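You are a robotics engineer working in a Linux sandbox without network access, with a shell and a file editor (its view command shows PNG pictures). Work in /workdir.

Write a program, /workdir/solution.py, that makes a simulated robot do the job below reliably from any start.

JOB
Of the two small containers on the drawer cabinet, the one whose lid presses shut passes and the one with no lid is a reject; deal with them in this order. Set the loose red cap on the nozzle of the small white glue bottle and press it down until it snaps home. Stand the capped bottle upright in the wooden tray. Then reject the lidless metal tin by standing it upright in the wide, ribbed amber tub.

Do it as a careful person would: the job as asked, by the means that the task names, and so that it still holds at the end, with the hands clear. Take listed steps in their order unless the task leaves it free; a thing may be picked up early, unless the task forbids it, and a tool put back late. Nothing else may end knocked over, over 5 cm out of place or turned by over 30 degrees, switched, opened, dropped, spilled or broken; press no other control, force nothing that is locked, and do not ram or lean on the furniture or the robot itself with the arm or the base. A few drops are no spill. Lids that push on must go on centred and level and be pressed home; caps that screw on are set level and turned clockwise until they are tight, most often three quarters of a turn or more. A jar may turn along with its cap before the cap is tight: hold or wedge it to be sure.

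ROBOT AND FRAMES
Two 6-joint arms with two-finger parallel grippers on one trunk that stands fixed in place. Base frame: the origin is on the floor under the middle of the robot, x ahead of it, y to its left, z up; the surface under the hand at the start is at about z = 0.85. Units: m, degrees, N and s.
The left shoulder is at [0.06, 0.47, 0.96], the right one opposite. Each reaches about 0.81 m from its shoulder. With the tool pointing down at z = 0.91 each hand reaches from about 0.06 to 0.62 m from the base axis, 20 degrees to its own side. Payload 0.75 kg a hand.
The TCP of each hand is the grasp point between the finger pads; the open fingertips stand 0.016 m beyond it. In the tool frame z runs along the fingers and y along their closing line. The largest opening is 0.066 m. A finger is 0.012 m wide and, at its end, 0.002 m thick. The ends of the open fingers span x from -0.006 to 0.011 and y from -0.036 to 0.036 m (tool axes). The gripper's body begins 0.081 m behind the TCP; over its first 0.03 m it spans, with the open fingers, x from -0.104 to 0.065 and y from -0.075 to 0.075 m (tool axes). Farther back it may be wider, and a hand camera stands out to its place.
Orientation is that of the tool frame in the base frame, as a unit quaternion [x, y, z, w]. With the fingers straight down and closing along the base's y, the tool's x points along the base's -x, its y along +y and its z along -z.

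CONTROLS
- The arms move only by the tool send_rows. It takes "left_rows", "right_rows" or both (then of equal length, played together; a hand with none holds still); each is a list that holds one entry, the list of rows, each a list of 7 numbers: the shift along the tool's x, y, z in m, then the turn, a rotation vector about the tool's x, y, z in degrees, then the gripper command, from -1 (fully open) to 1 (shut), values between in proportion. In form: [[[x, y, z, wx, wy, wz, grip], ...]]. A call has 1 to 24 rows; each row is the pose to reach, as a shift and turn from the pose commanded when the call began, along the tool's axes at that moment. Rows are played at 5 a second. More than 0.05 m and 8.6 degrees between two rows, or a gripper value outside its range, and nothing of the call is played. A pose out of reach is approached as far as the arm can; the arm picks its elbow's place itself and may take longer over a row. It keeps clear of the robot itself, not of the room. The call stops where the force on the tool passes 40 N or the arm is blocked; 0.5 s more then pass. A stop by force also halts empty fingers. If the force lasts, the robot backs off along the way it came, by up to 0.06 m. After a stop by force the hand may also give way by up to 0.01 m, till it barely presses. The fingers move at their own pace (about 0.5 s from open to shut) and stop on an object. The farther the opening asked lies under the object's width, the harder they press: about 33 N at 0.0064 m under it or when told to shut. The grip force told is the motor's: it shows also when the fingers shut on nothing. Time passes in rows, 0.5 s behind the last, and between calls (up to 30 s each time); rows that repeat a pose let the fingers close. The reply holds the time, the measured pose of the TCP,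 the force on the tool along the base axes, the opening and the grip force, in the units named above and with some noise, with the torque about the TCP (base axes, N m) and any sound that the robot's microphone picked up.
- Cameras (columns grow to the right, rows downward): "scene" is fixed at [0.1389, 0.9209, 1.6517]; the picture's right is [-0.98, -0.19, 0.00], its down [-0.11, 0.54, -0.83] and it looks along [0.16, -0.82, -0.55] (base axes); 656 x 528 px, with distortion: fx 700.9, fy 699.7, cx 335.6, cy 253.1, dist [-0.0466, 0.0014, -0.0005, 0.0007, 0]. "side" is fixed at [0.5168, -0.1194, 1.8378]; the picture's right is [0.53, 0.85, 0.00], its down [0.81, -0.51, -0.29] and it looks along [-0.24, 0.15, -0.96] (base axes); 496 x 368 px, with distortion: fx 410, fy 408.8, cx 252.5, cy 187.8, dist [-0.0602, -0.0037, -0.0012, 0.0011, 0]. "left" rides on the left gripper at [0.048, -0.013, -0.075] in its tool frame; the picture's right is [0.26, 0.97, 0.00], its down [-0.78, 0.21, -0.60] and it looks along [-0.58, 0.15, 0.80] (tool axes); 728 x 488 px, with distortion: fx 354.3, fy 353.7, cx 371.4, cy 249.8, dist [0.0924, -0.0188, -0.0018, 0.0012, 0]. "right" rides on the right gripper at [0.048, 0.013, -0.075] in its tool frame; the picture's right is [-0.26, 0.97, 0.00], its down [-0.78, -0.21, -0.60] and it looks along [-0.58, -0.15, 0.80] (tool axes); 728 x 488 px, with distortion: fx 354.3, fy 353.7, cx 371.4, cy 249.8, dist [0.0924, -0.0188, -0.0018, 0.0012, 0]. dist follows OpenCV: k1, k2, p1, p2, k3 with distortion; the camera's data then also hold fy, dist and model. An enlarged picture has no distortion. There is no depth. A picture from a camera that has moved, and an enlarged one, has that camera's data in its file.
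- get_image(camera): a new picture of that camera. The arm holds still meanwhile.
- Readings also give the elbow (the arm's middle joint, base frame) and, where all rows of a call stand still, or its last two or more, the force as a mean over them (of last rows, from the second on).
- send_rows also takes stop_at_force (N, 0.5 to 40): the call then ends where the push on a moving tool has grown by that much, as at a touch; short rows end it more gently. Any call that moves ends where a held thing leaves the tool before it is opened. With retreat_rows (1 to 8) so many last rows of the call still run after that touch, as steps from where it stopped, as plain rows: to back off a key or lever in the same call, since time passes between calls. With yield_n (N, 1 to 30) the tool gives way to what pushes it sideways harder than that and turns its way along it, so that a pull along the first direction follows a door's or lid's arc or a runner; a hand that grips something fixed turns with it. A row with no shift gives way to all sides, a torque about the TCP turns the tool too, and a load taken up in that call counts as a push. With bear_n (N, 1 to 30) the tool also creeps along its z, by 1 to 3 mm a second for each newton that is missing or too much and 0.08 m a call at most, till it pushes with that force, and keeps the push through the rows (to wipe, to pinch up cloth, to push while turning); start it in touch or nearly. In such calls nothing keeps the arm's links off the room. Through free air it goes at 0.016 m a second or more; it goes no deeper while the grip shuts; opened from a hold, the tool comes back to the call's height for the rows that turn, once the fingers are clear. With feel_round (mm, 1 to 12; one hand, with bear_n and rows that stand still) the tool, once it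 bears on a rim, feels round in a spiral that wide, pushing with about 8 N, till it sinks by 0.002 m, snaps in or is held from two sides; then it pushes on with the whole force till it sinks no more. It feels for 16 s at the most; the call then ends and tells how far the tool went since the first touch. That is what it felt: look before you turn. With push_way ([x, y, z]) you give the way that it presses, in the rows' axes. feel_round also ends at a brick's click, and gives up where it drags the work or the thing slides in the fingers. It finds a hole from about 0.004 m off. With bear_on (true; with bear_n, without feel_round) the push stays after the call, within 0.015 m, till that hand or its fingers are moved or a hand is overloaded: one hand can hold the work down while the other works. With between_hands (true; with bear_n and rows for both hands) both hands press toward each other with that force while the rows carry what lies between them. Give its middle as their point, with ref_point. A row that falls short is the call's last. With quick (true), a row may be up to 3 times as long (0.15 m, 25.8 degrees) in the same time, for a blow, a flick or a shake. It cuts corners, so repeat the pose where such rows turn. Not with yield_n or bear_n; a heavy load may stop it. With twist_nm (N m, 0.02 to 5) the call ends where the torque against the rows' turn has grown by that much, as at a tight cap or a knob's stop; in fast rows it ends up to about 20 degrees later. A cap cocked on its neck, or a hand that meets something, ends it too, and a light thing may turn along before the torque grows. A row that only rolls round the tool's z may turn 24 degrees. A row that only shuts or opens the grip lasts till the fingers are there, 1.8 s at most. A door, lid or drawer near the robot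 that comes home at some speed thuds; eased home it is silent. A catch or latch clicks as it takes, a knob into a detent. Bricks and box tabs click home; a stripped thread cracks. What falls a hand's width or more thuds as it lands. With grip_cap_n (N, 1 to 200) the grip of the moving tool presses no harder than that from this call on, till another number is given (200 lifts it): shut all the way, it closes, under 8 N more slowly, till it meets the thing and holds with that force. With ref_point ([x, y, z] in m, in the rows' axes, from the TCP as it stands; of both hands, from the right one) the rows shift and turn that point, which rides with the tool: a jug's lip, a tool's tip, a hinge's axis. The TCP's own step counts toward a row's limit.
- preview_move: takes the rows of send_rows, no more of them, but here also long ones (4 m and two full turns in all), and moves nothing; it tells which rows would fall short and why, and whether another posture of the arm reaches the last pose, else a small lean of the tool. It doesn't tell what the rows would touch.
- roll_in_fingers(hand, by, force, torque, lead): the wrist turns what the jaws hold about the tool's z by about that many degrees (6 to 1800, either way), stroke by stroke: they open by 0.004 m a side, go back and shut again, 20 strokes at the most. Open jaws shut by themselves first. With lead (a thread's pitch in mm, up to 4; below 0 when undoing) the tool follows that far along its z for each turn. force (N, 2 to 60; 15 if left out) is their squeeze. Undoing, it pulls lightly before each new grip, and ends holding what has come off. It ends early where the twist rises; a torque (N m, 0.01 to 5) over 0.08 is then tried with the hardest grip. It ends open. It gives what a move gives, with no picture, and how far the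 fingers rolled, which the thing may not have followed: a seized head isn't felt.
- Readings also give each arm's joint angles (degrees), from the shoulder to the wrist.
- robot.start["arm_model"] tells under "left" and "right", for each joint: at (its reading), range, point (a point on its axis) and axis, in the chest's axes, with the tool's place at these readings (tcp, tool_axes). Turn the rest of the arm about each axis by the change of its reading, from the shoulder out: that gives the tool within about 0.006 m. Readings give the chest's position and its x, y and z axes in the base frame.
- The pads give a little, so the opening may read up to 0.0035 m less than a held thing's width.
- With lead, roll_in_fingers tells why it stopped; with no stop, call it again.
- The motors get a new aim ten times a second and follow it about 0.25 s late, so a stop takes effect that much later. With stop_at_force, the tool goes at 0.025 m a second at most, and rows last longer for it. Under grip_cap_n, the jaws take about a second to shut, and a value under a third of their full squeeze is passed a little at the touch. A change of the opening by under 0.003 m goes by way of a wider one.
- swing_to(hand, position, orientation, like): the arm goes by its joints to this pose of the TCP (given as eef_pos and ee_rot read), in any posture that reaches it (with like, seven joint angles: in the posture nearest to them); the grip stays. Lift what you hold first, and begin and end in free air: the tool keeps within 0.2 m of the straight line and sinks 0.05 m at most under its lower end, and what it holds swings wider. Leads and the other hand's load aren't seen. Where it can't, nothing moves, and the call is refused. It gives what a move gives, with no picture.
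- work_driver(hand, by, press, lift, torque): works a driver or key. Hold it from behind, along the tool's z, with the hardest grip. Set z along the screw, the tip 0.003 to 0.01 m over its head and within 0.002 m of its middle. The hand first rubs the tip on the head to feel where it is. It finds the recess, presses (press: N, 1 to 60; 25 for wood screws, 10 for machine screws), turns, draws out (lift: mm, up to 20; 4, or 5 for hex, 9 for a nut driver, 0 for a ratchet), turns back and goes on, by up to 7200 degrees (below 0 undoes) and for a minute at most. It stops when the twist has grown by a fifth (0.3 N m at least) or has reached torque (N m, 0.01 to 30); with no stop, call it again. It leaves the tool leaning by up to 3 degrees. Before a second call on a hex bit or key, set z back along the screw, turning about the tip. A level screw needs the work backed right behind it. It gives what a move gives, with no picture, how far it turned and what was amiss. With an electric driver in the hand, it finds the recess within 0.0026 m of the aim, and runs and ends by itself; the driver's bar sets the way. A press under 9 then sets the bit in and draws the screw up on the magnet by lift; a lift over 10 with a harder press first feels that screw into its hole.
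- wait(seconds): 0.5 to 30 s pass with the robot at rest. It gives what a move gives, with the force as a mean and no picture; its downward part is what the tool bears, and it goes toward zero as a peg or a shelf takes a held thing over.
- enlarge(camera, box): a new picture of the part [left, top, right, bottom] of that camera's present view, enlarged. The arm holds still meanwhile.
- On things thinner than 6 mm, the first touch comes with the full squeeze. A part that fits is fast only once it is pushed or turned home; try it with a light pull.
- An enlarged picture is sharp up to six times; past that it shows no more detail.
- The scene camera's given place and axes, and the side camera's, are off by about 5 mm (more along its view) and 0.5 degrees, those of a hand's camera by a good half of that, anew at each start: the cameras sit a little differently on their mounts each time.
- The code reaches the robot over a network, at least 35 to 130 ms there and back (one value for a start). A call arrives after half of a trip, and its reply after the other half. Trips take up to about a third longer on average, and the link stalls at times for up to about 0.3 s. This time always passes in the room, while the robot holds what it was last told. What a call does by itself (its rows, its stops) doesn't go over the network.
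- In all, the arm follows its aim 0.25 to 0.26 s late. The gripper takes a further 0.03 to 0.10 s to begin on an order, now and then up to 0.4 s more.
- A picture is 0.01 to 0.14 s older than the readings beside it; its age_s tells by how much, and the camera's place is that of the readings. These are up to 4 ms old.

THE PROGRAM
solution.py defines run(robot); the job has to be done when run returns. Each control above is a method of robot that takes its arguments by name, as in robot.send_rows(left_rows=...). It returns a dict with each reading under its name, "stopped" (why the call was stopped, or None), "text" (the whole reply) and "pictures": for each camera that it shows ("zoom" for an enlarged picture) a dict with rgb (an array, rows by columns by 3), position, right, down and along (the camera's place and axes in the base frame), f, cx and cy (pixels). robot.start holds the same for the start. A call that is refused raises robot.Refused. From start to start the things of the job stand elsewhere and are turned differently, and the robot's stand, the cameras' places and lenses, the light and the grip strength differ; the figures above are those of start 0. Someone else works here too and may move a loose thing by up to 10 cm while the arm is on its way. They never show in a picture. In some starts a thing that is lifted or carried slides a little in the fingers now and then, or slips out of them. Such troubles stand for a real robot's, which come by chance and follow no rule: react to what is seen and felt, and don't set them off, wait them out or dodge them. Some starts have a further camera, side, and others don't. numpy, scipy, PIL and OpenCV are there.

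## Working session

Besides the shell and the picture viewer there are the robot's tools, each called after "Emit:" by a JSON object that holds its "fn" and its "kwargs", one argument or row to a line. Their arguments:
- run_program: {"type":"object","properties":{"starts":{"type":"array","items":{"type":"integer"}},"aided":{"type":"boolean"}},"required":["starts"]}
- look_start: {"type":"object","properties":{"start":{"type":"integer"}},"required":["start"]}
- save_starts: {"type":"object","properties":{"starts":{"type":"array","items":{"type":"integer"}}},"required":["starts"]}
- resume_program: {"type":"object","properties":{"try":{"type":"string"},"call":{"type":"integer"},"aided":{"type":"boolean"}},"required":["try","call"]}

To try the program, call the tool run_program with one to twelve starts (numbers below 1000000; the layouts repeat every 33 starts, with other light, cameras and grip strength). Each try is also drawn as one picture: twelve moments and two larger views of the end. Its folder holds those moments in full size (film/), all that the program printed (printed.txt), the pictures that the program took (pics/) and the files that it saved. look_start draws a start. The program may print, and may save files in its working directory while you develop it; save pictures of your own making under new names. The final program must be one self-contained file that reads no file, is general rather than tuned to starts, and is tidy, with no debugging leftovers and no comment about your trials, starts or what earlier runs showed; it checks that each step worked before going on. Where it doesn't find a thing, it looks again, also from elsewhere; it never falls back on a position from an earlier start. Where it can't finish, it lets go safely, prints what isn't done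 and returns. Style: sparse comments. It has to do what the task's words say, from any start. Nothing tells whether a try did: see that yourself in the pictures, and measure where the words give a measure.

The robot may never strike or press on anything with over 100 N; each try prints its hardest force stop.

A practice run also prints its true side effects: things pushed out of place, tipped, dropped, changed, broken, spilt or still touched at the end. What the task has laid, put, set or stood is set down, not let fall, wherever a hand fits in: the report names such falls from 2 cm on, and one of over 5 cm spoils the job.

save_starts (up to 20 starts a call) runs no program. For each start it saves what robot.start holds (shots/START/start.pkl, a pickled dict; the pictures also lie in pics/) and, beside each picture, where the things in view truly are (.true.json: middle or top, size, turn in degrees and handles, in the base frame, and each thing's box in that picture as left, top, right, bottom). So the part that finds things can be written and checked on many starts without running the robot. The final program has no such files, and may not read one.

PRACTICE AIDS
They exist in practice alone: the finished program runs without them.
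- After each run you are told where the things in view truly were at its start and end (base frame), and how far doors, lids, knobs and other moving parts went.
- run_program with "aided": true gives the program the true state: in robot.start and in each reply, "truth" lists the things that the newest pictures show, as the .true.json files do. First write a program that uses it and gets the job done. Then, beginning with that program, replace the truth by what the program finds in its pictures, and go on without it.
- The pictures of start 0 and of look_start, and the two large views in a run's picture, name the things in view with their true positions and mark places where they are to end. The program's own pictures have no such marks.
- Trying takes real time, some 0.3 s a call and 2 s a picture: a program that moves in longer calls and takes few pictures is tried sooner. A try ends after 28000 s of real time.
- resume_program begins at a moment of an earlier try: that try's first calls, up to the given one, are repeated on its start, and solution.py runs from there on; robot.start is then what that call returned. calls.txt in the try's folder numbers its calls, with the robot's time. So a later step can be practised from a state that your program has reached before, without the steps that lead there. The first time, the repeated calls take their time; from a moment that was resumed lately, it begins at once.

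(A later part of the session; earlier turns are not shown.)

```bash
cd /workdir && ls && wc -l src/*.py dev/*.py dev/*.sh
```

```text
dev
pics
runs
shots
solution.py
src
src_old1
start0
v
   196 src/a_geom.py
   126 src/b_shapes.py
   183 src/c_view.py
    91 src/d_search.py
    99 src/e_bodies.py
    99 src/f_arm.py
   176 src/g_rig.py
   173 src/h_plan.py
   372 src/i_job.py
    47 dev/camtruth.py
    22 dev/col.py
    19 dev/common.py
    72 dev/exp1.py
    27 dev/exp2.py
    20 dev/exp3.py
    14 dev/fing.py
    64 dev/kin.py
    22 dev/meas.py
    23 dev/replay.py
     8 dev/sh.py
    46 dev/shapefit.py
  1515 dev/sol.py
     6 dev/sub.py
    15 dev/t_cam.py
     9 dev/t_cam2.py
    31 dev/t_fing.py
    20 dev/t_hand.py
    23 dev/t_mv.py
    12 dev/t_off.py
    12 dev/t_search.py
    18 dev/t_stiff.py
     7 dev/t_z.py
    11 dev/tk.py
    61 dev/viz.py
    64 dev/wrap.py
     1 dev/build.sh
     3 dev/lg.sh
  3707 total
```

```bash
cd /workdir && cat src/a_geom.py src/b_shapes.py src/c_view.py
```

```text
"""Cap the glue bottle, stand it in the tray, then stand the open tin in the tub."""
from functools import lru_cache

import cv2
import numpy as np
from scipy.ndimage import maximum_filter
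from scipy.spatial.transform import Rotation

MM = 1e-3
TABLE = 0.85
UP = np.array([0.0, 0.0, 1.0])
SIDE = {"left": -1, "right": 1}


class Trouble(Exception):
    """A step has gone wrong."""


class Stopped(Trouble):
    """The robot ended a move early."""


# ---------------------------------------------------------------- geometry

def unit(v):
    return v / np.maximum(np.linalg.norm(v, axis=-1, keepdims=True), 1e-12)


def turn(vector):
    return Rotation.from_rotvec(vector).as_matrix()


def rotvec(R):
    return Rotation.from_matrix(R).as_rotvec()


def rot_y(a):
    c, s = np.cos(a), np.sin(a)
    return np.array([[c, 0, s], [0, 1, 0], [-s, 0, c]])


def rot_z(a):
    c, s = np.cos(a), np.sin(a)
    return np.array([[c, -s, 0], [s, c, 0], [0, 0, 1]])


def angle(a, b):
    return np.degrees(np.arccos(np.clip(unit(a) @ unit(b), -1, 1)))


def align(a, b):
    """The smallest rotation that takes direction a to direction b."""
    return turn(unit(np.cross(a, b)) * np.radians(angle(a, b)))


def pointing(yaw, tilt):
    """Tool axes with a level closing line, leaning from straight down toward yaw (degrees)."""
    return rot_z(np.radians(yaw)) @ rot_y(np.radians(180 - tilt))


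class Pose:
    def __init__(self, p, R=None):
        self.p = np.array(p, float)
        self.R = np.eye(3) if R is None else R

    def __mul__(self, other):
        return Pose(self.p + self.R @ other.p, self.R @ other.R)

    def __call__(self, points):
        return self.p + np.asarray(points, float) @ self.R.T

    def inv(self):
        return Pose(-self.R.T @ self.p, self.R.T)

    def shifted(self, shift):
        return Pose(self.p + shift, self.R)

    def turned(self, R, about):
        return Pose(about + R @ (self.p - about), R @ self.R)

    def toward(self, other, t):
        return Pose(self.p + t * (other.p - self.p), turn(t * rotvec(other.R @ self.R.T)) @ self.R)

    def gap(self, other):
        return np.linalg.norm(other.p - self.p), np.degrees(np.linalg.norm(rotvec(other.R @ self.R.T)))

    @property
    def axis(self):
        return self.R[:, 2]


# ---------------------------------------------------------------- the robot's shape

UPPER_ARM, FOREARM, WRIST_TO_TCP = np.array([0.05955, 0, 0.3]), 0.3, 0.1997
JOINT_LOW = np.array([-170, -95, 6, -170, -100, -170])
JOINT_HIGH = np.array([170, 68, 170, 170, 120, 170])
FULL_OPEN, REACH = 0.066, 0.588


def shoulder(hand):
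    return np.array([0.06, -0.47 * SIDE[hand], 0.96])


def forward(hand, joints):
    """Tool pose, elbow and wrist for six joint angles."""
    q, s = np.radians(joints), SIDE[hand]
    R = rot_z(s * q[0]) @ rot_y(q[1])
    elbow = shoulder(hand) + R @ UPPER_ARM
    R = R @ rot_y(q[2])
    wrist = elbow + FOREARM * R[:, 2]
    R = R @ rot_z(s * q[3]) @ rot_y(q[4]) @ rot_z(s * q[5])
    return Pose(wrist + WRIST_TO_TCP * R[:, 2], R), elbow, wrist


def inverse(hand, tool, near=None):
    """Elbow-up joint angles for a tool pose, or None beyond reach."""
    s, upper = SIDE[hand], np.linalg.norm(UPPER_ARM)
    w = tool.p - WRIST_TO_TCP * tool.axis - shoulder(hand)
    d = np.linalg.norm(w)
    if not 0.1 < d < upper + FOREARM - 1e-4:
        return None
    waist, line = np.arctan2(w[1], w[0]), np.arctan2(np.hypot(w[0], w[1]), w[2])
    lift = line - np.arccos((upper ** 2 + d * d - FOREARM ** 2) / (2 * upper * d))
    lift -= np.arctan2(UPPER_ARM[0], UPPER_ARM[2])
    fore = line + np.arccos((FOREARM ** 2 + d * d - upper ** 2) / (2 * FOREARM * d))
    M = (rot_z(waist) @ rot_y(fore)).T @ tool.R
    options = [np.degrees([s * waist, lift, fore - lift, s * np.arctan2(k * M[1, 2], k * M[0, 2]),
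                           k * np.arccos(np.clip(M[2, 2], -1, 1)), s * np.arctan2(k * M[2, 1], -k * M[2, 0])])
               for k in (1, -1)]
    return options[0] if near is None else min(options, key=lambda q: np.abs(q - near).sum())


def jacobian(hand, joints, point):
    """How a point that rides with the tool shifts (m) and turns (rad) for a degree of each joint."""
    tool, elbow, wrist = forward(hand, joints)
    s, across = SIDE[hand], rot_z(SIDE[hand] * np.radians(joints[0]))[:, 1]
    pitch = tool.R @ rot_z(-s * np.radians(joints[5]))[:, 1]
    axes = np.radians([s * UP, across, across, s * unit(wrist - elbow), pitch, s * tool.axis])
    return np.c_[np.cross(axes, point - np.array([shoulder(hand)] * 2 + [elbow] + [wrist] * 3)), axes].T


def stretch(hand, tool):
    return np.linalg.norm(tool.p - WRIST_TO_TCP * tool.axis - shoulder(hand))


def within_reach(hand, tool, pivot):
    """The pose, leaned about the pivot as far as it takes to bring the wrist within reach."""
    for _ in range(4):
        wrist = tool.p - WRIST_TO_TCP * tool.axis
        lever = np.cross(wrist - pivot, unit(shoulder(hand) - wrist))
        excess = max(stretch(hand, tool) - REACH, 0)
        tool = tool.turned(turn(unit(lever) * min(excess / max(np.linalg.norm(lever), 0.02), 0.2)), pivot)
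    return tool


def block(x, y, z):
    return np.array([[a, b, c] for a in x for b in y for c in z], float)


def hand_parts(hand, opening):
    """Eight corners for each convex part of the hand, fingers first, in the tool frame."""
    half, eye = opening / MM / 2, 13 * SIDE[hand]
    parts = []
    for s in (-1, 1):
        tip = block((-2.6, 7.8), (s * half, s * (half + 2.4)), (16,))
        root = block((-25.5, 24), (s * (half + 5), s * (half + 30)), (-50,))
        parts.append(np.stack([tip, root], 1).reshape(8, 3))
    parts += [block((-27, 32), (s * (half + 5), s * (half + 28)), (-50, -75)) for s in (-1, 1)]
    parts += [block((-20, 30), (-77, 77), (-75, -105)), block((25, 67), (eye - 11, eye + 11), (-74, -98)),
              block((-36, 28), (-27, 27), (-105, -140)), block((-32, 32), (-32, 32), (-140, -230)),
              block((-113, -36), (-27, 27), (-106, -148))]
    return np.array(parts) * MM


@lru_cache(maxsize=None)
def hand_points(hand, opening):
    """Points that cover the fingers, and points that cover the rest of the hand."""
    points = []
    for k, part in enumerate(hand_parts(hand, opening)):
        c = part.reshape(2, 2, 2, 3)
        spans = [np.ptp(c, axis=i).max() for i in range(3)]
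        t = [np.linspace(0, 1, int(span / (0.009 if k < 2 else 0.016)) + 2) for span in spans]
        w = [np.c_[1 - u, u] for u in t]
        grid = np.einsum("ai,bj,ck,ijkx->abcx", *w, c)
        skin = np.ones(grid.shape[:3], bool)
        skin[1:-1, 1:-1, 1:-1] = False
        points.append(grid[skin])
    return np.vstack(points[:2]), np.vstack(points[2:])


def arm_balls(hand, joints):
    """Centres and radii of balls that cover the arm up to the wrist."""
    _, elbow, wrist = forward(hand, joints)
    t = np.linspace(0, 1, 11)[:, None]
    centres = np.vstack([shoulder(hand) + t * (elbow - shoulder(hand)), elbow + t * (wrist - elbow)])
    return centres, np.r_[np.full(9, 0.05), np.full(4, 0.07), np.full(9, 0.045)]


# ---------------------------------------------------------------- the things' shapes

class Round:
    """A solid of revolution about z, standing on z = 0, in mm: profile and hollow are (r, z); rings are
    (r, z, rounding), where a rounded rim faces up (+) or down (-) and shows only in outline."""

    def __init__(self, name, error, profile, rings, hollow=None):
        self.name, self.error = name, error * MM
        self.bore, self.floor = np.array(hollow or (0, 0)) * MM
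        self.profile = np.array(profile, float) * MM
        self.rings = np.array(rings, float) * MM
        self.radius, self.height = self.profile.max(0)
        length = np.r_[0, np.cumsum(np.linalg.norm(np.diff(self.profile, axis=0), axis=1))]
        at = (np.arange(48) + 0.5) / 48 * length[-1]
        line = lambda s: np.c_[np.interp(s, length, self.profile[:, 0]), np.interp(s, length, self.profile[:, 1])]
        slope = unit(line(at + 0.2 * MM) - line(at - 0.2 * MM))
        self.side, self.side_normal = line(at), np.c_[slope[:, 1], -slope[:, 0]]

    def width_at(self, z):
        return np.interp(z, self.profile[:, 1], self.profile[:, 0])

    def margin(self, point):
        """How far a point (own frame) lies within the hollow's wall."""
        return self.bore - np.hypot(point[0], point[1])

    def distance(self, points):
        """Roughly how far points (own frame) lie outside the solid; negative inside."""
        r, z = np.hypot(points[..., 0], points[..., 1]), points[..., 2]
        out, over = r - self.width_at(z), np.maximum(z - self.height, -z)
        solid = np.where((out > 0) & (over > 0), np.hypot(out, over), np.maximum(out, over))
        if not self.bore:
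            return solid
        inside = np.minimum(np.hypot(self.bore - r, np.maximum(over, 0)), z - self.floor)
        return np.where((r < self.bore) & (z > self.floor), inside, solid)

    def edges(self, eye):
        """Points on the outline and the rims as seen from eye, each with the normal of its plane of sight."""
        d, bearing = np.hypot(eye[0], eye[1]) + 1e-9, np.arctan2(eye[1], eye[0])
        (r, z), (nr, nz) = self.side.T, self.side_normal.T
        cos = (nr * r - nz * (eye[2] - z)) / (np.maximum(nr, 1e-6) * d)
        ok = np.abs(cos) < 0.98
        points, normals = [], []
        for s in (-1, 1):
            a = bearing + s * np.arccos(cos[ok])
            points.append(np.c_[r[ok] * np.cos(a), r[ok] * np.sin(a), z[ok]])
            normals.append(np.c_[nr[ok] * np.cos(a), nr[ok] * np.sin(a), nz[ok]])
        for radius, height, rounding in self.rings:
            a = np.linspace(0, 2 * np.pi, int(np.clip(48 * radius / self.radius, 12, 48)), endpoint=False)
            ring = np.c_[radius * np.cos(a), radius * np.sin(a), np.full(len(a), height)]
            normal = unit(np.cross(np.c_[-np.sin(a), np.cos(a), 0 * a], ring - eye))
            normal *= np.sign((normal * ring)[:, :2].sum(1, keepdims=True) + 1e-12)
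            ok = normal[:, 2] * rounding >= 0
            points.append((ring + abs(rounding) * normal)[ok])
            normals.append(normal[ok])
        return np.vstack(points), np.vstack(normals)

    def hull(self):
        a = np.linspace(0, 2 * np.pi, 16, endpoint=False)
        z = np.linspace(0, self.height, int(self.height / 0.015) + 2)
        r = self.width_at(z)[:, None]
        return np.stack([r * np.cos(a), r * np.sin(a), z[:, None] + 0 * a], -1).reshape(-1, 3)


class Tray:
    name, half, height, wall, floor = "tray", np.array([0.085, 0.105]), 0.05, 0.009, 0.008
    radius, error = 0.135, 1.5 * MM

    def margin(self, point):
        return (self.half - self.wall - np.abs(point[:2])).min()

    def distance(self, points):
        side, z = np.abs(points[..., :2]) - self.half, points[..., 2]
        out = np.where(side.max(-1) > 0, np.linalg.norm(np.maximum(side, 0), axis=-1), side.max(-1))
        off, over = np.maximum(out, -out - self.wall), z - self.height
        walls = np.where((off > 0) & (over > 0), np.hypot(off, over), np.maximum(off, over))
        return np.minimum(walls, np.maximum(out, z - self.floor))

    def edges(self, eye):
        points, ways = [], []
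        t = np.linspace(-0.9, 0.9, 14)
        for (a, b), z in ((self.half, self.height - MM), (self.half - self.wall, self.height - MM), (self.half, 0)):
            for s in (-1, 1):
                points += [np.c_[t * a, s * b + 0 * t, z + 0 * t], np.c_[s * a + 0 * t, t * b, z + 0 * t]]
                ways += [np.tile([1, 0, 0], (14, 1)), np.tile([0, 1, 0], (14, 1))]
        points = np.vstack(points)
        return points, unit(np.cross(np.vstack(ways), points - eye))

    def hull(self):
        return block((-self.half[0], 0, self.half[0]), (-self.half[1], 0, self.half[1]), (0, self.height))


class Fingers:
    """The edges by which a hand's camera sees its own fingertips, in the tool frame."""
    radius, height = 0.03, 0.0
    CORNERS = np.array([[-18.2, 4.3, -29], [-2.4, 0, 16], [7.4, 0, 16], [7.4, 2.4, 16], [16.6, 21.4, -29]]) * MM

    def __init__(self, opening):
        t = np.linspace(0.08, 0.92, 12)[:, None]
        points, ways, outward = [], [], []
        for s in (-1, 1):
            corners = (self.CORNERS + [0, opening / 2, 0]) * [1, s, 1]
            for i, out in ((0, [-1, -s, 0]), (1, [0, -s, 1]), (3, [1, 0, 1])):
                points.append(corners[i] + t * (corners[i + 1] - corners[i]))
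                ways.append(np.tile(corners[i + 1] - corners[i], (12, 1)))
                outward.append(np.tile(out, (12, 1)))
        self.points, self.ways, self.outward = np.vstack(points), np.vstack(ways), np.vstack(outward)

    def distance(self, points):
        return np.ones(points.shape[:-1])

    def edges(self, eye):
        normals = unit(np.cross(self.ways, self.points - eye))
        return self.points, normals * np.sign((normals * self.outward).sum(1, keepdims=True))


FLASK = [(16.67, 4), (16.67, 43.5), (15.57, 48), (14.15, 54), (11.65, 59), (9.4, 63), (6.88, 68.3), (6.47, 75.4), (2.95, 79.9)]
LABEL = [(12.2, 4.5, -4.5), (16.67, 7.85, 0), (16.67, 39.6, 0)]
CAP = Round("cap", 0.08, [(5.92, 0), (5.92, 24.2)], [(5.7, 0.22, -0.22), (5.42, 23.7, 0.5)])
BOTTLE = Round("bottle", 0.2, FLASK + [(1.35, 104)], LABEL + [(1.35, 104, 0)])
CAPPED = Round("bottle", 0.3, FLASK + [(2.75, 82.9), (5.92, 83), (5.92, 107.2)], LABEL + [(5.7, 83.2, -0.22), (5.42, 106.7, 0.5)])
TIN = Round("tin", 0.35, [(31.76, 2), (31.76, 100)], [(29.8, 2, -2), (30.8, 100, 0)])
TUB = Round("tub", 1.0, [(92, 3), (91.5, 39), (90.2, 76), (87.7, 113), (85, 115)],
            [(90, 3, -2), (91.5, 41, 0), (90.2, 77.7, 0), (87.7, 113.3, 0), (75.7, 113.3, 0)], (75, 12))
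TRAY = Tray()


# ---------------------------------------------------------------- pictures

HIDDEN, OWN_FINGERS, FREE = range(3)


class View:
    """An undistorted picture with its camera pose (x right, y down, z along)."""

    def __init__(self, picture, wood=None):
        rgb = picture["rgb"]
        self.f, self.centre = picture["f"], np.array([picture["cx"], picture["cy"]])
        self.size = np.array(rgb.shape[1::-1])
        self.open, self.needs = np.full(rgb.shape[:2], FREE, np.uint8), FREE
        self.raw = np.array([[self.f, 0, self.centre[0]], [0, picture.get("fy", self.f), self.centre[1]], [0, 0, 1]])
        self.dist = np.array(picture.get("dist", np.zeros(5)), float)
        if self.dist.any():
            K = self.raw.copy()
            K[1, 1] = self.f
            maps = cv2.initUndistortRectifyMap(self.raw, self.dist, None, K, tuple(self.size), cv2.CV_32FC1)
            rgb = cv2.remap(rgb, *maps, cv2.INTER_CUBIC, borderMode=cv2.BORDER_REPLICATE)
            self.open = cv2.remap(self.open, *maps, cv2.INTER_NEAREST)
        self.rgb, self.frame = rgb, self.open
        u, _, v = np.linalg.svd(np.c_[picture["right"], picture["down"], picture["along"]])
        self.pose = Pose(picture["position"], u @ v)
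        self.plain = cv2.GaussianBlur(rgb.astype(np.float32), (0, 0), 0.7)
        log = np.log(self.plain + 8)
        self.colour = np.dstack([log[..., 0] - log[..., 1], log[..., 2] - log[..., 1], log[..., 1]])
        self.wood = self.wood_colour() if wood is None else wood

    def wood_colour(self):
        """Median colour of the bench top, against which all other colours are judged."""
        pixels = self.project(block(np.arange(0.3, 0.72, 0.004), np.arange(-0.4, 0.3, 0.004), (TABLE,)))
        c = self.sample(self.colour, pixels[self.sees(pixels)])
        c = c[(c[:, 2] > 4.3) & (c[:, 0] > 0.0) & (c[:, 0] < 0.3) & (c[:, 1] < -0.08) & (c[:, 1] > -0.45)]
        if len(c) < 100:
            return np.array([0.13, -0.21, 4.95])
        counts, a, b = np.histogram2d(c[:, 0], c[:, 1], 37, [(0, 0.37), (-0.45, -0.08)])
        i, j = np.unravel_index(cv2.GaussianBlur(counts, (0, 0), 1.5).argmax(), counts.shape)
        return np.median(c[np.hypot(c[:, 0] - a[i], c[:, 1] - b[j]) < 0.05], axis=0)

    def project(self, points):
        c = (points - self.pose.p) @ self.pose.R
        depth = c[..., 2:]
        return np.where(depth > 0.004, self.f * c[..., :2] / np.maximum(depth, 0.004) + self.centre, -1e4)

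    def sample(self, image, pixels):
        flat = pixels.reshape(-1, 2).astype(np.float32)
        flat = np.pad(flat, ((0, -len(flat) % 512 or 512), (0, 0))).reshape(-1, 512, 2)
        out = cv2.remap(image, flat, None, cv2.INTER_LINEAR, borderMode=cv2.BORDER_REPLICATE)
        return out.reshape(-1, *image.shape[2:])[:pixels.size // 2].reshape(*pixels.shape[:-1], *image.shape[2:])

    def sees(self, pixels):
        inside = ((pixels > 2) & (pixels < self.size - 3)).all(-1)
        at = np.clip(np.rint(pixels).astype(int), 0, self.size - 1)
        return inside & (self.open[at[..., 1], at[..., 0]] >= self.needs)

    def hide(self, corners, margin, level=HIDDEN):
        """Mask the convex body with these corners, grown by margin metres."""
        depth = (corners - self.pose.p) @ self.pose.axis
        front, back = corners[depth > 0.006], corners[depth <= 0.006]
        if not len(front):
            return
        da, db = depth[depth > 0.006][:, None], depth[depth <= 0.006][None]
        cut = front[:, None] + (back[None] - front[:, None]) * ((da - 0.005) / (da - db))[..., None]
        pixels = np.clip(self.project(np.vstack([front, cut.reshape(-1, 3)])), -2e4, 2e4)
        hull = cv2.convexHull(np.rint(pixels).astype(np.int32))
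        mask = cv2.fillConvexPoly(np.full_like(self.open, FREE), hull, level)
        cv2.polylines(mask, [hull], True, level, int(np.clip(2 * margin * self.f / depth.max(), 1, 200)))
        self.open = np.minimum(self.open, mask)

    def box_round(self, points):
        """The box in the camera's own picture that holds these points."""
        c = (points - self.pose.p) @ self.pose.R
        c[:, :2] = np.clip(c[:, :2] / np.maximum(c[:, 2:], 0.01), -1.2, 1.2)
        c[:, 2] = 1
        pixels = cv2.projectPoints(c, np.zeros(3), np.zeros(3), self.raw, self.dist)[0][:, 0]
        low, high = pixels.min(0), pixels.max(0)
        half = np.minimum(np.maximum((high - low) / 2, self.size / 13), self.size / 2)
        middle = np.clip((low + high) / 2, half, self.size - half)
        return [int(v) for v in (*np.ceil(middle - half), *np.floor(middle + half))]

    def find_edges(self, pixels, normals, reach):
        """Offset along each normal of the likeliest colour edge within reach pixels, and its strength."""
        step = max(0.5, reach / 14)
        n = int(np.ceil(reach / step)) + 2
        across = np.arange(-n, n + 1) * step
        along = np.array([-2, -1, 0, 1, 2]) * min(max(0.8, step), 2.0)
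        tangents = normals[:, ::-1] * [1, -1]
        at = (pixels[:, None, None] + across[None, :, None, None] * normals[:, None, None]
              + along[None, None, :, None] * tangents[:, None, None])
        strip = self.sample(self.colour, at).mean(2) * [2.5, 2.5, 1]
        k = 1 if step >= 0.9 else 2
        padded = np.pad(strip, ((0, 0), (k, k), (0, 0)), "edge")
        jump = np.linalg.norm(padded[:, 2 * k:] - padded[:, :-2 * k], axis=2)
        left, mid, right = jump[:, :-2], jump[:, 1:-1], jump[:, 2:]
        merit = np.where((mid >= left) & (mid >= right), np.minimum(mid, 0.5), 0)
        best = (merit * np.exp(-0.5 * (across[1:-1] / (0.75 * reach)) ** 2)).argmax(1)
        i = np.arange(len(pixels))
        l, m, r = left[i, best], mid[i, best], right[i, best]
        offset = across[1:-1][best] + step * np.clip(0.5 * (l - r) / np.minimum(l - 2 * m + r, -1e-9), -1, 1)
        if step < 0.9:
            offset = offset + self.steepest(pixels + offset[:, None] * normals, normals, tangents)
        return offset, merit[i, best]

    def steepest(self, pixels, normals, tangents):
        """How far from these edge points the plain picture changes most; its logarithm leans to the dark side."""
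        across = np.arange(-5, 6) * 0.5
        at = (pixels[:, None, None] + across[None, :, None, None] * normals[:, None, None]
              + np.arange(-2, 3)[None, None, :, None] * 0.8 * tangents[:, None, None])
        strip = self.sample(self.plain, at).mean(2)
        strip = 2 * strip - strip.mean(2, keepdims=True) * 1.2
        change = np.diff(strip, axis=1)
        slope = np.maximum((change * change[:, 3:7].sum(1, keepdims=True)).sum(2), 0)
        weight = np.maximum(slope - 0.5 * slope[:, 2:8].max(1, keepdims=True), 0) + 1e-6
        return weight @ (across[1:] - 0.25) / weight.sum(1)


def hidden(points, eye, things):
    """Which points lie behind one of the (shape, pose) things as seen from eye."""
    out = np.zeros(len(points), bool)
    ways = unit(eye - points)
    for shape, pose in things:
        middle = pose([0, 0, shape.height / 2])
        span = np.hypot(shape.radius, shape.height / 2)
        far = ((middle - points) * ways).sum(1)[:, None] + np.linspace(-span, span, 48)
        way = pose.inv()(points[:, None] + far[..., None] * ways[:, None])
        out |= ((shape.distance(way) < -0.02 * shape.radius) & (far > 0.05 * span)).any(1)
    return out


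def outline(view, shape, pose, others):
    """Visible model edges: points, their pixels and their normals in the picture."""
    points, normals = shape.edges(pose.inv()(view.pose.p))
    points, normals = pose(points), unit((normals @ pose.R.T @ view.pose.R)[:, :2])
    pixels = view.project(points)
    own = ~hidden(points, view.pose.p, [(shape, pose)])
    keep = own & view.sees(pixels) & ~hidden(points, view.pose.p, others)
    return points[keep], pixels[keep], normals[keep], keep.sum() / max(own.sum(), 1)


class Fit:
    """A fitted pose; support is the share of the visible edges that the picture bears out.
    The edges alone would move it on by pull, with the covariance scatter."""

    def __init__(self, pose, support=0.0, seen=0.0, pull=None, scatter=None):
        self.pose, self.support, self.seen, self.pull, self.scatter = pose, support, seen, pull, scatter
        self.colour = 0.0

    @property
    def merit(self):
        return self.support * ramp(self.colour, 0, 0.6) * ramp(self.seen, 0.1, 0.6)


def freedom(shift, lean):
    """The covariance of a pose that may be off by shift metres and lean degrees."""
    return np.diag(np.r_[np.broadcast_to(shift, 3), np.radians(np.broadcast_to(lean, 3))] ** 2)


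def refine(view, shape, pose, doubt, slack, others=()):
    """Fit a pose, whose covariance is doubt, to the picture's edges from slack metres off."""
    pivot, prior = np.array([0, 0, shape.height / 2]), np.linalg.inv(doubt)
    first, scale = pose, view.f / max((pose(pivot) - view.pose.p) @ view.pose.axis, 0.02)
    fine = float(np.clip(0.3 * MM * scale, 1.2, 3.0))
    for reach in np.r_[np.geomspace(max(slack * scale, 2 * fine), 2 * fine, 6), 2 * fine, 1.5 * fine]:
        points, pixels, normals, seen = outline(view, shape, pose, others)
        if len(points) < 12:
            return Fit(first)
        offset, strength = view.find_edges(pixels, normals, reach)
        c, centre = (points - view.pose.p) @ view.pose.R, pose(pivot)
        slope = view.f / c[:, 2:] * np.c_[normals, -(normals * c[:, :2]).sum(1) / c[:, 2]] @ view.pose.R.T
        J = np.c_[slope, np.cross(points - centre, slope)]
        done = np.r_[centre - first(pivot), rotvec(pose.R @ first.R.T)]
        trust, step = np.clip((strength - 0.02) / 0.12, 0, 1), np.zeros(6)
        for width in (1.5, 1.0, 0.7, 0.5):
            w = trust * np.maximum(1 - ((offset - J @ step) / (width * reach)) ** 2, 0) ** 2 / (0.4 * reach) ** 2
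            step = np.linalg.solve((J.T * w) @ J + prior, J.T @ (w * offset) - prior @ done)
        pose = pose.turned(turn(step[3:]), centre).shifted(step[:3])
    rest = offset - J @ step
    support = ((np.abs(rest) < 0.7 * fine) * ramp(strength, 0.02, 0.08)).mean()
    scatter = np.linalg.inv((J.T * w) @ J + np.linalg.inv(freedom(0.1, 40)))
    return Fit(pose, support, seen, scatter @ J.T @ (w * rest), scatter)
```

```bash
cd /workdir && cat src/d_search.py src/e_bodies.py src/f_arm.py
```

```text
def ramp(x, low, high):
    return np.clip((x - low) / (high - low), 0, 1)


def likeness(view, shape):
    """How much each pixel has the colour of this thing."""
    red, blue, light = np.moveaxis(view.colour - view.wood.astype(np.float32), 2, 0)
    grey = 0.87 * blue - 0.5 * red
    if shape is CAP:
        return ramp(red + 0.8 * blue, 0.12, 0.35) * ramp(red, 0.1, 0.25)
    if shape in (BOTTLE, CAPPED):
        return ramp(grey, 0.05, 0.15) * ramp(light, -0.8, -0.45)
    if shape is TIN:
        return ramp(grey, 0.02, 0.1) * (0.4 + 0.6 * ramp(-light, 0.1, 0.5))
    if shape is TUB:
        return ramp(red - blue, 0.1, 0.22) * (0.3 + 0.7 * np.maximum(ramp(-light, 0.2, 0.5), ramp(-blue - red, 0.03, 0.12)))
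    return ramp(red, 0.04, 0.09) * ramp(blue + 1.6 * red, -0.06, 0.02) * ramp(light, -1.0, -0.6)


def colour_scores(view, shape, like, places, R, least=0.6):
    """For each place of the thing: its colour inside the outline less its colour just outside."""
    if shape is TRAY:
        inner = block(np.linspace(-0.07, 0.07, 4), np.linspace(-0.09, 0.09, 5), (0.02, 0.045))
        rim = np.linspace(-1, 1, 5)
        outer = np.vstack([block(rim * 0.07, (-0.135, 0.135), (0.025,)), block((-0.115, 0.115), rim * 0.09, (0.025,))])
        inner, outer = places[:, None] + inner @ R.T, places[:, None] + outer @ R.T
    else:
        sight = unit(places + R[:, 2] * shape.height / 2 - view.pose.p)
        u = unit(np.cross(R[:, 2], sight))
        v, w = np.cross(sight, u), np.cross(R[:, 2], u)
        spots = lambda a: places[:, None] + a[:, :1] * u[:, None] + a[:, 1:2] * w[:, None] + a[:, 2:] * R[:, 2]
        r, h = shape.radius, shape.height
        ring = np.c_[np.cos(np.arange(12) * np.pi / 6), np.sin(np.arange(12) * np.pi / 6), np.zeros(12)]
        if shape is TIN:
            inner, outer = spots(np.vstack([0.8 * r * ring, 0.4 * r * ring[::2]]) + h * UP), spots(1.3 * r * ring + h * UP)
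        else:
            z = np.linspace(0.42, 0.74, 5) * h if shape in (BOTTLE, CAPPED) else np.linspace(0.12, 0.9, 5) * h
            inner = spots(np.vstack([0.7 * shape.width_at(t) * ring[::2] + t * UP for t in z]))
            gap = 0.15 * r + 0.002 + 1.5 * np.linalg.norm(places.mean(0) - view.pose.p) / view.f
            ends = (r * np.abs(sight @ R[:, 2]) + gap)[:, None] * v
            outer = np.concatenate([spots(block((-r - gap, r + gap), (0,), z)), (places - ends)[:, None],
                                    (places + h * R[:, 2] + ends)[:, None]], axis=1)
    means = []
    for points, share in ((inner, least), (outer, 0.4)):
        pixels = view.project(points)
        seen = view.sees(pixels)
        means.append((view.sample(like, pixels) * seen).sum(1) / np.maximum(seen.sum(1), share * seen.shape[1]))
    return means[0] - 0.7 * means[1]


def search(view, shape, middle, spread, attitudes, doubt, others=(), plane=np.eye(3)[:2]):
    """Best fit of the thing with its middle within spread of a point of the plane; attitudes are its possible axes."""
    like = likeness(view, shape)
    step = min(max(0.22 * shape.radius, 0.002), 0.012)
    a, b = (np.arange(-s, s + step / 2, step) for s in np.broadcast_to(spread, 2))
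    grid = (middle + a[:, None, None] * plane[0] + b[None, :, None] * plane[1]).reshape(-1, 3)
    if shape is CAP:
        near = view.sample(cv2.dilate(like, np.ones((9, 9))), view.project(grid)) > 0.3
    else:
        near = np.ones(len(grid), bool)
    guesses = []
    for R in attitudes:
        places, score = grid - R[:, 2] * shape.height / 2, np.zeros(len(grid))
        if near.any():
            score[near] = colour_scores(view, shape, like, places[near], R)
        smooth = cv2.GaussianBlur(score.reshape(len(a), len(b)), (0, 0), 0.8)
        peaks = np.flatnonzero((smooth == maximum_filter(smooth, 7)).ravel() & (score > 0.2))
        guesses += [(score[k], Pose(places[k], R)) for k in peaks]
    best = Fit(None)
    for score, pose in sorted(guesses, key=lambda g: -g[0])[:4 + len(attitudes) // 3]:
        for slack in (0.2 * shape.radius + 0.003, 0.08 * shape.radius + 0.001):
            fit = refine(view, shape, pose, doubt, slack, others)
            fit.colour = colour_scores(view, shape, like, fit.pose.p[None], fit.pose.R)[0]
            if fit.merit > best.merit:
                best = fit
    return best


def find_fingers(view, tool, opening):
    """Where the camera sees its own open fingers, which are dark against whatever lies behind them."""
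    fingers = Fingers(opening)
    points, normals = fingers.edges(tool.inv()(view.pose.p))
    normals = unit((normals @ tool.R.T @ view.pose.R)[:, :2])
    shifts = block(*[np.arange(-11, 11.1, 1) * MM] * 3)
    pixels = view.project(tool(points)[None] + shifts[:, None])
    light = view.colour[..., 2]
    step = np.clip(view.sample(light, pixels + 3 * normals) - view.sample(light, pixels - 3 * normals), -0.1, 0.5)
    shift = shifts[((step * view.sees(pixels)).mean(1) - 150 * (shifts ** 2).sum(1)).argmax()]
    return refine(view, fingers, tool.shifted(shift), freedom(0.004, 0.3), 0.0012)


# ---------------------------------------------------------------- what is where

class Body:
    """A camera or a thing, placed in the room or riding with an arm; slot is its place in the filter's state."""

    def __init__(self, slot, local=None, arm=None, pivot=(0, 0, 0)):
        self.slot, self.local, self.arm, self.pivot = slot, local, arm, np.array(pivot, float)

    @property
    def pose(self):
        return self.arm.tool * self.local if self.arm else self.local

    @property
    def middle(self):
        return self.pose(self.pivot)

    def motion(self, point):
        """How a point of this body shifts and turns with the filter's state."""
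        M, R = np.zeros((6, STATE)), self.arm.tool.R if self.arm else np.eye(3)
        M[:, self.slot] = np.block([[R, np.cross(R.T, point - self.middle).T], [0 * R, R]])
        if self.arm:
            M[:, self.arm.slot] = jacobian(self.arm.hand, self.arm.joints + self.arm.offsets, point)
        return M

    def correct(self, step):
        self.local = self.local.turned(turn(step[3:]), self.local(self.pivot)).shifted(step[:3])


class Thing(Body):
    def __init__(self, slot, shape):
        super().__init__(slot)
        self.last = None
        self.reshape(shape)

    def reshape(self, shape):
        self.shape, self.pivot = shape, shape.height / 2 * UP

    @property
    def play(self):
        """The covariance of a slide in the fingers or a push along the bench."""
        return freedom(0.004, 8) if self.arm else freedom([0.01, 0.01, 0], [0, 0, 10])

    @property
    def upright(self):
        return angle(self.pose.axis, UP) < 12


class Camera(Body):
    def __init__(self, slot, name, picture, arm):
        self.name, self.lens = name, View(picture)
        super().__init__(slot, arm.tool.inv() * self.lens.pose if arm else self.lens.pose, arm)
        self.told, self.calibrated = self.local, False


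STATE = 66
SLOTS = [slice(k, k + 6) for k in range(0, STATE, 6)]


class Filter:
    """A Kalman filter over the arms' joint errors, the cameras' mounts and the things' poses."""

    def __init__(self):
        self.spread = np.zeros((STATE, STATE))

    def reset(self, slot, doubt):
        self.spread[slot], self.spread[:, slot] = 0, 0
        self.loosen(slot, doubt)

    def loosen(self, slot, doubt):
        self.spread[slot, slot] += doubt

    def doubt(self, H):
        return H @ self.spread @ H.T

    def update(self, H, miss, noise):
        gain = np.linalg.solve(self.doubt(H) + noise, H @ self.spread).T
        keep = np.eye(STATE) - gain @ H
        self.spread = keep @ self.spread @ keep.T + gain @ noise @ gain.T
        return gain @ miss


def measurement(view, thing, fit):
    """The fitted pose less the expected one, and the covariance of the fit."""
    shape, pose = thing.shape, thing.pose
    sight = fit.pose(thing.pivot) - view.pose.p
    far, sight = np.linalg.norm(sight), unit(sight)
    error = np.hypot(shape.error, 0.45 * far / view.f) / max(fit.support, 0.3)
    noise = 4 * fit.scatter
    noise[:3, :3] += (error + 0.0004 * far) ** 2 * np.eye(3)
    noise[:3, :3] += (far * error / max(shape.radius, 0.3 * shape.height) / max(fit.seen, 0.1)) ** 2 * np.outer(sight, sight)
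    noise[3:, 3:] += (2.5 * error / max(shape.height, shape.radius) / max(fit.seen, 0.1)) ** 2 * np.eye(3)
    if shape is TRAY:
        lean = rotvec(fit.pose.R @ pose.R.T)
    else:
        lean = rotvec(align(pose.axis, fit.pose.axis))
        noise[3:, 3:] += 100 * np.outer(pose.axis, pose.axis)
    return np.r_[fit.pose(thing.pivot) - thing.middle, lean] + fit.pull, noise


# ---------------------------------------------------------------- moving an arm

class Arm:
    """Moves in true poses: offsets are the true joints less the read ones, and each joint is led by its friction."""
    STIFFNESS = np.array([0.9, 2.6, 3.5, 0.18, 0.65, 0.18])
    PLAY = np.array([0.05, 0.06, 0.09, 0.2, 0.12, 0.25])

    def __init__(self, rig, hand, slot):
        self.rig, self.hand, self.slot = rig, hand, slot
        self.offsets, self.trim = np.zeros(6), np.zeros((2, 6))
        self.joints, self.command, self.grip = None, None, -1.0

    @property
    def tool(self):
        return forward(self.hand, self.joints + self.offsets)[0]

    def read(self, reply):
        joints, place = np.delete(reply[self.hand + "_joint angles"], 2), np.array(reply[self.hand + "_eef_pos"])
        J = jacobian(self.hand, joints, place)[:3]
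        self.moved_to(joints + J.T @ np.linalg.solve(J @ J.T + 4e-6 * np.eye(3), place - forward(self.hand, joints)[0].p))
        self.opening, self.squeeze = reply[self.hand + "_gripper_width"], reply[self.hand + "_finger_force"]
        self.force = np.array(reply.get(self.hand + "_mean force", reply[self.hand + "_force"]))

    def moved_to(self, joints):
        if self.joints is not None:
            way = np.abs(joints - self.joints)
            drift = 0.012 * way + 0.008 * way.max() + 0.08 * ramp(way, 0.15, 1.0)
            self.rig.filter.loosen(self.slot, np.diag(drift * [0.6, 0.8, 0.8, 1.6, 1.4, 2.0]) ** 2)
        self.joints = joints

    def joints_for(self, tool):
        joints = inverse(self.hand, tool)
        if joints is None:
            raise Trouble("a pose is out of reach")
        return joints - self.offsets

    def lead(self, joints, way):
        """How far the command must run ahead of each joint that moves this way (-1 to 1; 0 holds it)."""
        out = np.linalg.norm((forward(self.hand, joints)[2] - shoulder(self.hand))[:2])
        low = np.array([-0.08, -0.08 - 5.2 * out, -0.8, -0.2, -0.33, -0.22]) + self.trim[0]
        high = np.array([0.1, -0.18, -0.03, 0.2, 0.3, 0.25]) + self.trim[1]
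        return (high + low) / 2 + way * (high - low) / 2

    def send(self, commands, **options):
        """Play joint commands as rows; says why the last call stopped, if it did."""
        poses = [self.command]
        for joints in commands:
            last, pose = poses[-1], forward(self.hand, joints)[0]
            shift, rotation = last.gap(pose)
            n = int(max(shift / 0.045, rotation / 8)) + 1
            poses += [last.toward(pose, k / n) for k in range(1, n)] + [pose]
        for first in range(1, len(poses), 24):
            chunk = poses[first:first + 24]
            steps = [self.command.inv() * pose for pose in chunk]
            rows = [[*step.p.tolist(), *np.degrees(rotvec(step.R)).tolist(), self.grip] for step in steps]
            reply = self.rig.call("send_rows", **{self.hand + "_rows": [rows]}, **options)
            self.command = chunk[-1]
            if reply["stopped"]:
                return reply["stopped"]

    def anchor(self):
        """Make the commanded pose known again; the hand must be in free air."""
        self.command = forward(self.hand, self.joints + self.lead(self.joints, 0))[0]
        self.rig.call("swing_to", hand=self.hand, position=self.command.p.tolist(),
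                      orientation=Rotation.from_matrix(self.command.R).as_quat().tolist())

    def follow(self, path, pace, learn):
        """Ease along a path of true poses at about pace metres a row, and come to rest at its end."""
        track = np.vstack([self.joints] + [self.joints_for(tool) for tool in path])
        poses = [forward(self.hand, joints)[0] for joints in track]
        steps = [max(shift, rotation * 0.004) for shift, rotation in map(Pose.gap, poses, poses[1:])]
        along = np.r_[0, np.cumsum(np.maximum(steps, 1e-7))]
        n = int(np.ceil(along[-1] / pace)) + 1
        at = lambda s: np.array([np.interp(s * along[-1], along, track[:, j]) for j in range(6)]).T
        t = np.arange(n + 1) / n
        s = t * t * (3 - 2 * t)
        rows, ways = at(s), np.clip((at(s + 0.02) - at(s - 0.02)) / 0.04 / self.PLAY, -1, 1)
        ways[0] *= 0.7
        commands = [joints + self.lead(joints, way) for joints, way in zip(rows, ways)]
        stopped = self.send(commands + commands[-1:] * 2 + [rows[-1] + self.lead(rows[-1], 0)])
        if stopped:
            self.anchor()
            raise Stopped(stopped)
        if learn:
            short = np.clip(rows[-1] - self.joints, -0.4, 0.4)
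            self.trim += 0.3 * short * [ways[-1] <= -1, ways[-1] >= 1]
            self.trim = np.clip(self.trim, -0.8, 0.8)

    def set_opening(self, opening, **options):
        self.grip = float(np.clip(1 - 2 * opening / FULL_OPEN, -1, 1))
        self.rig.call("send_rows", **{self.hand + "_rows": [[[0.0] * 6 + [self.grip]] * 3]}, **options)


def straight(start, goal):
    shift, rotation = start.gap(goal)
    n = int(max(shift / 0.012, rotation / 4)) + 1
    return [start.toward(goal, (k + 1) / n) for k in range(n)]
```

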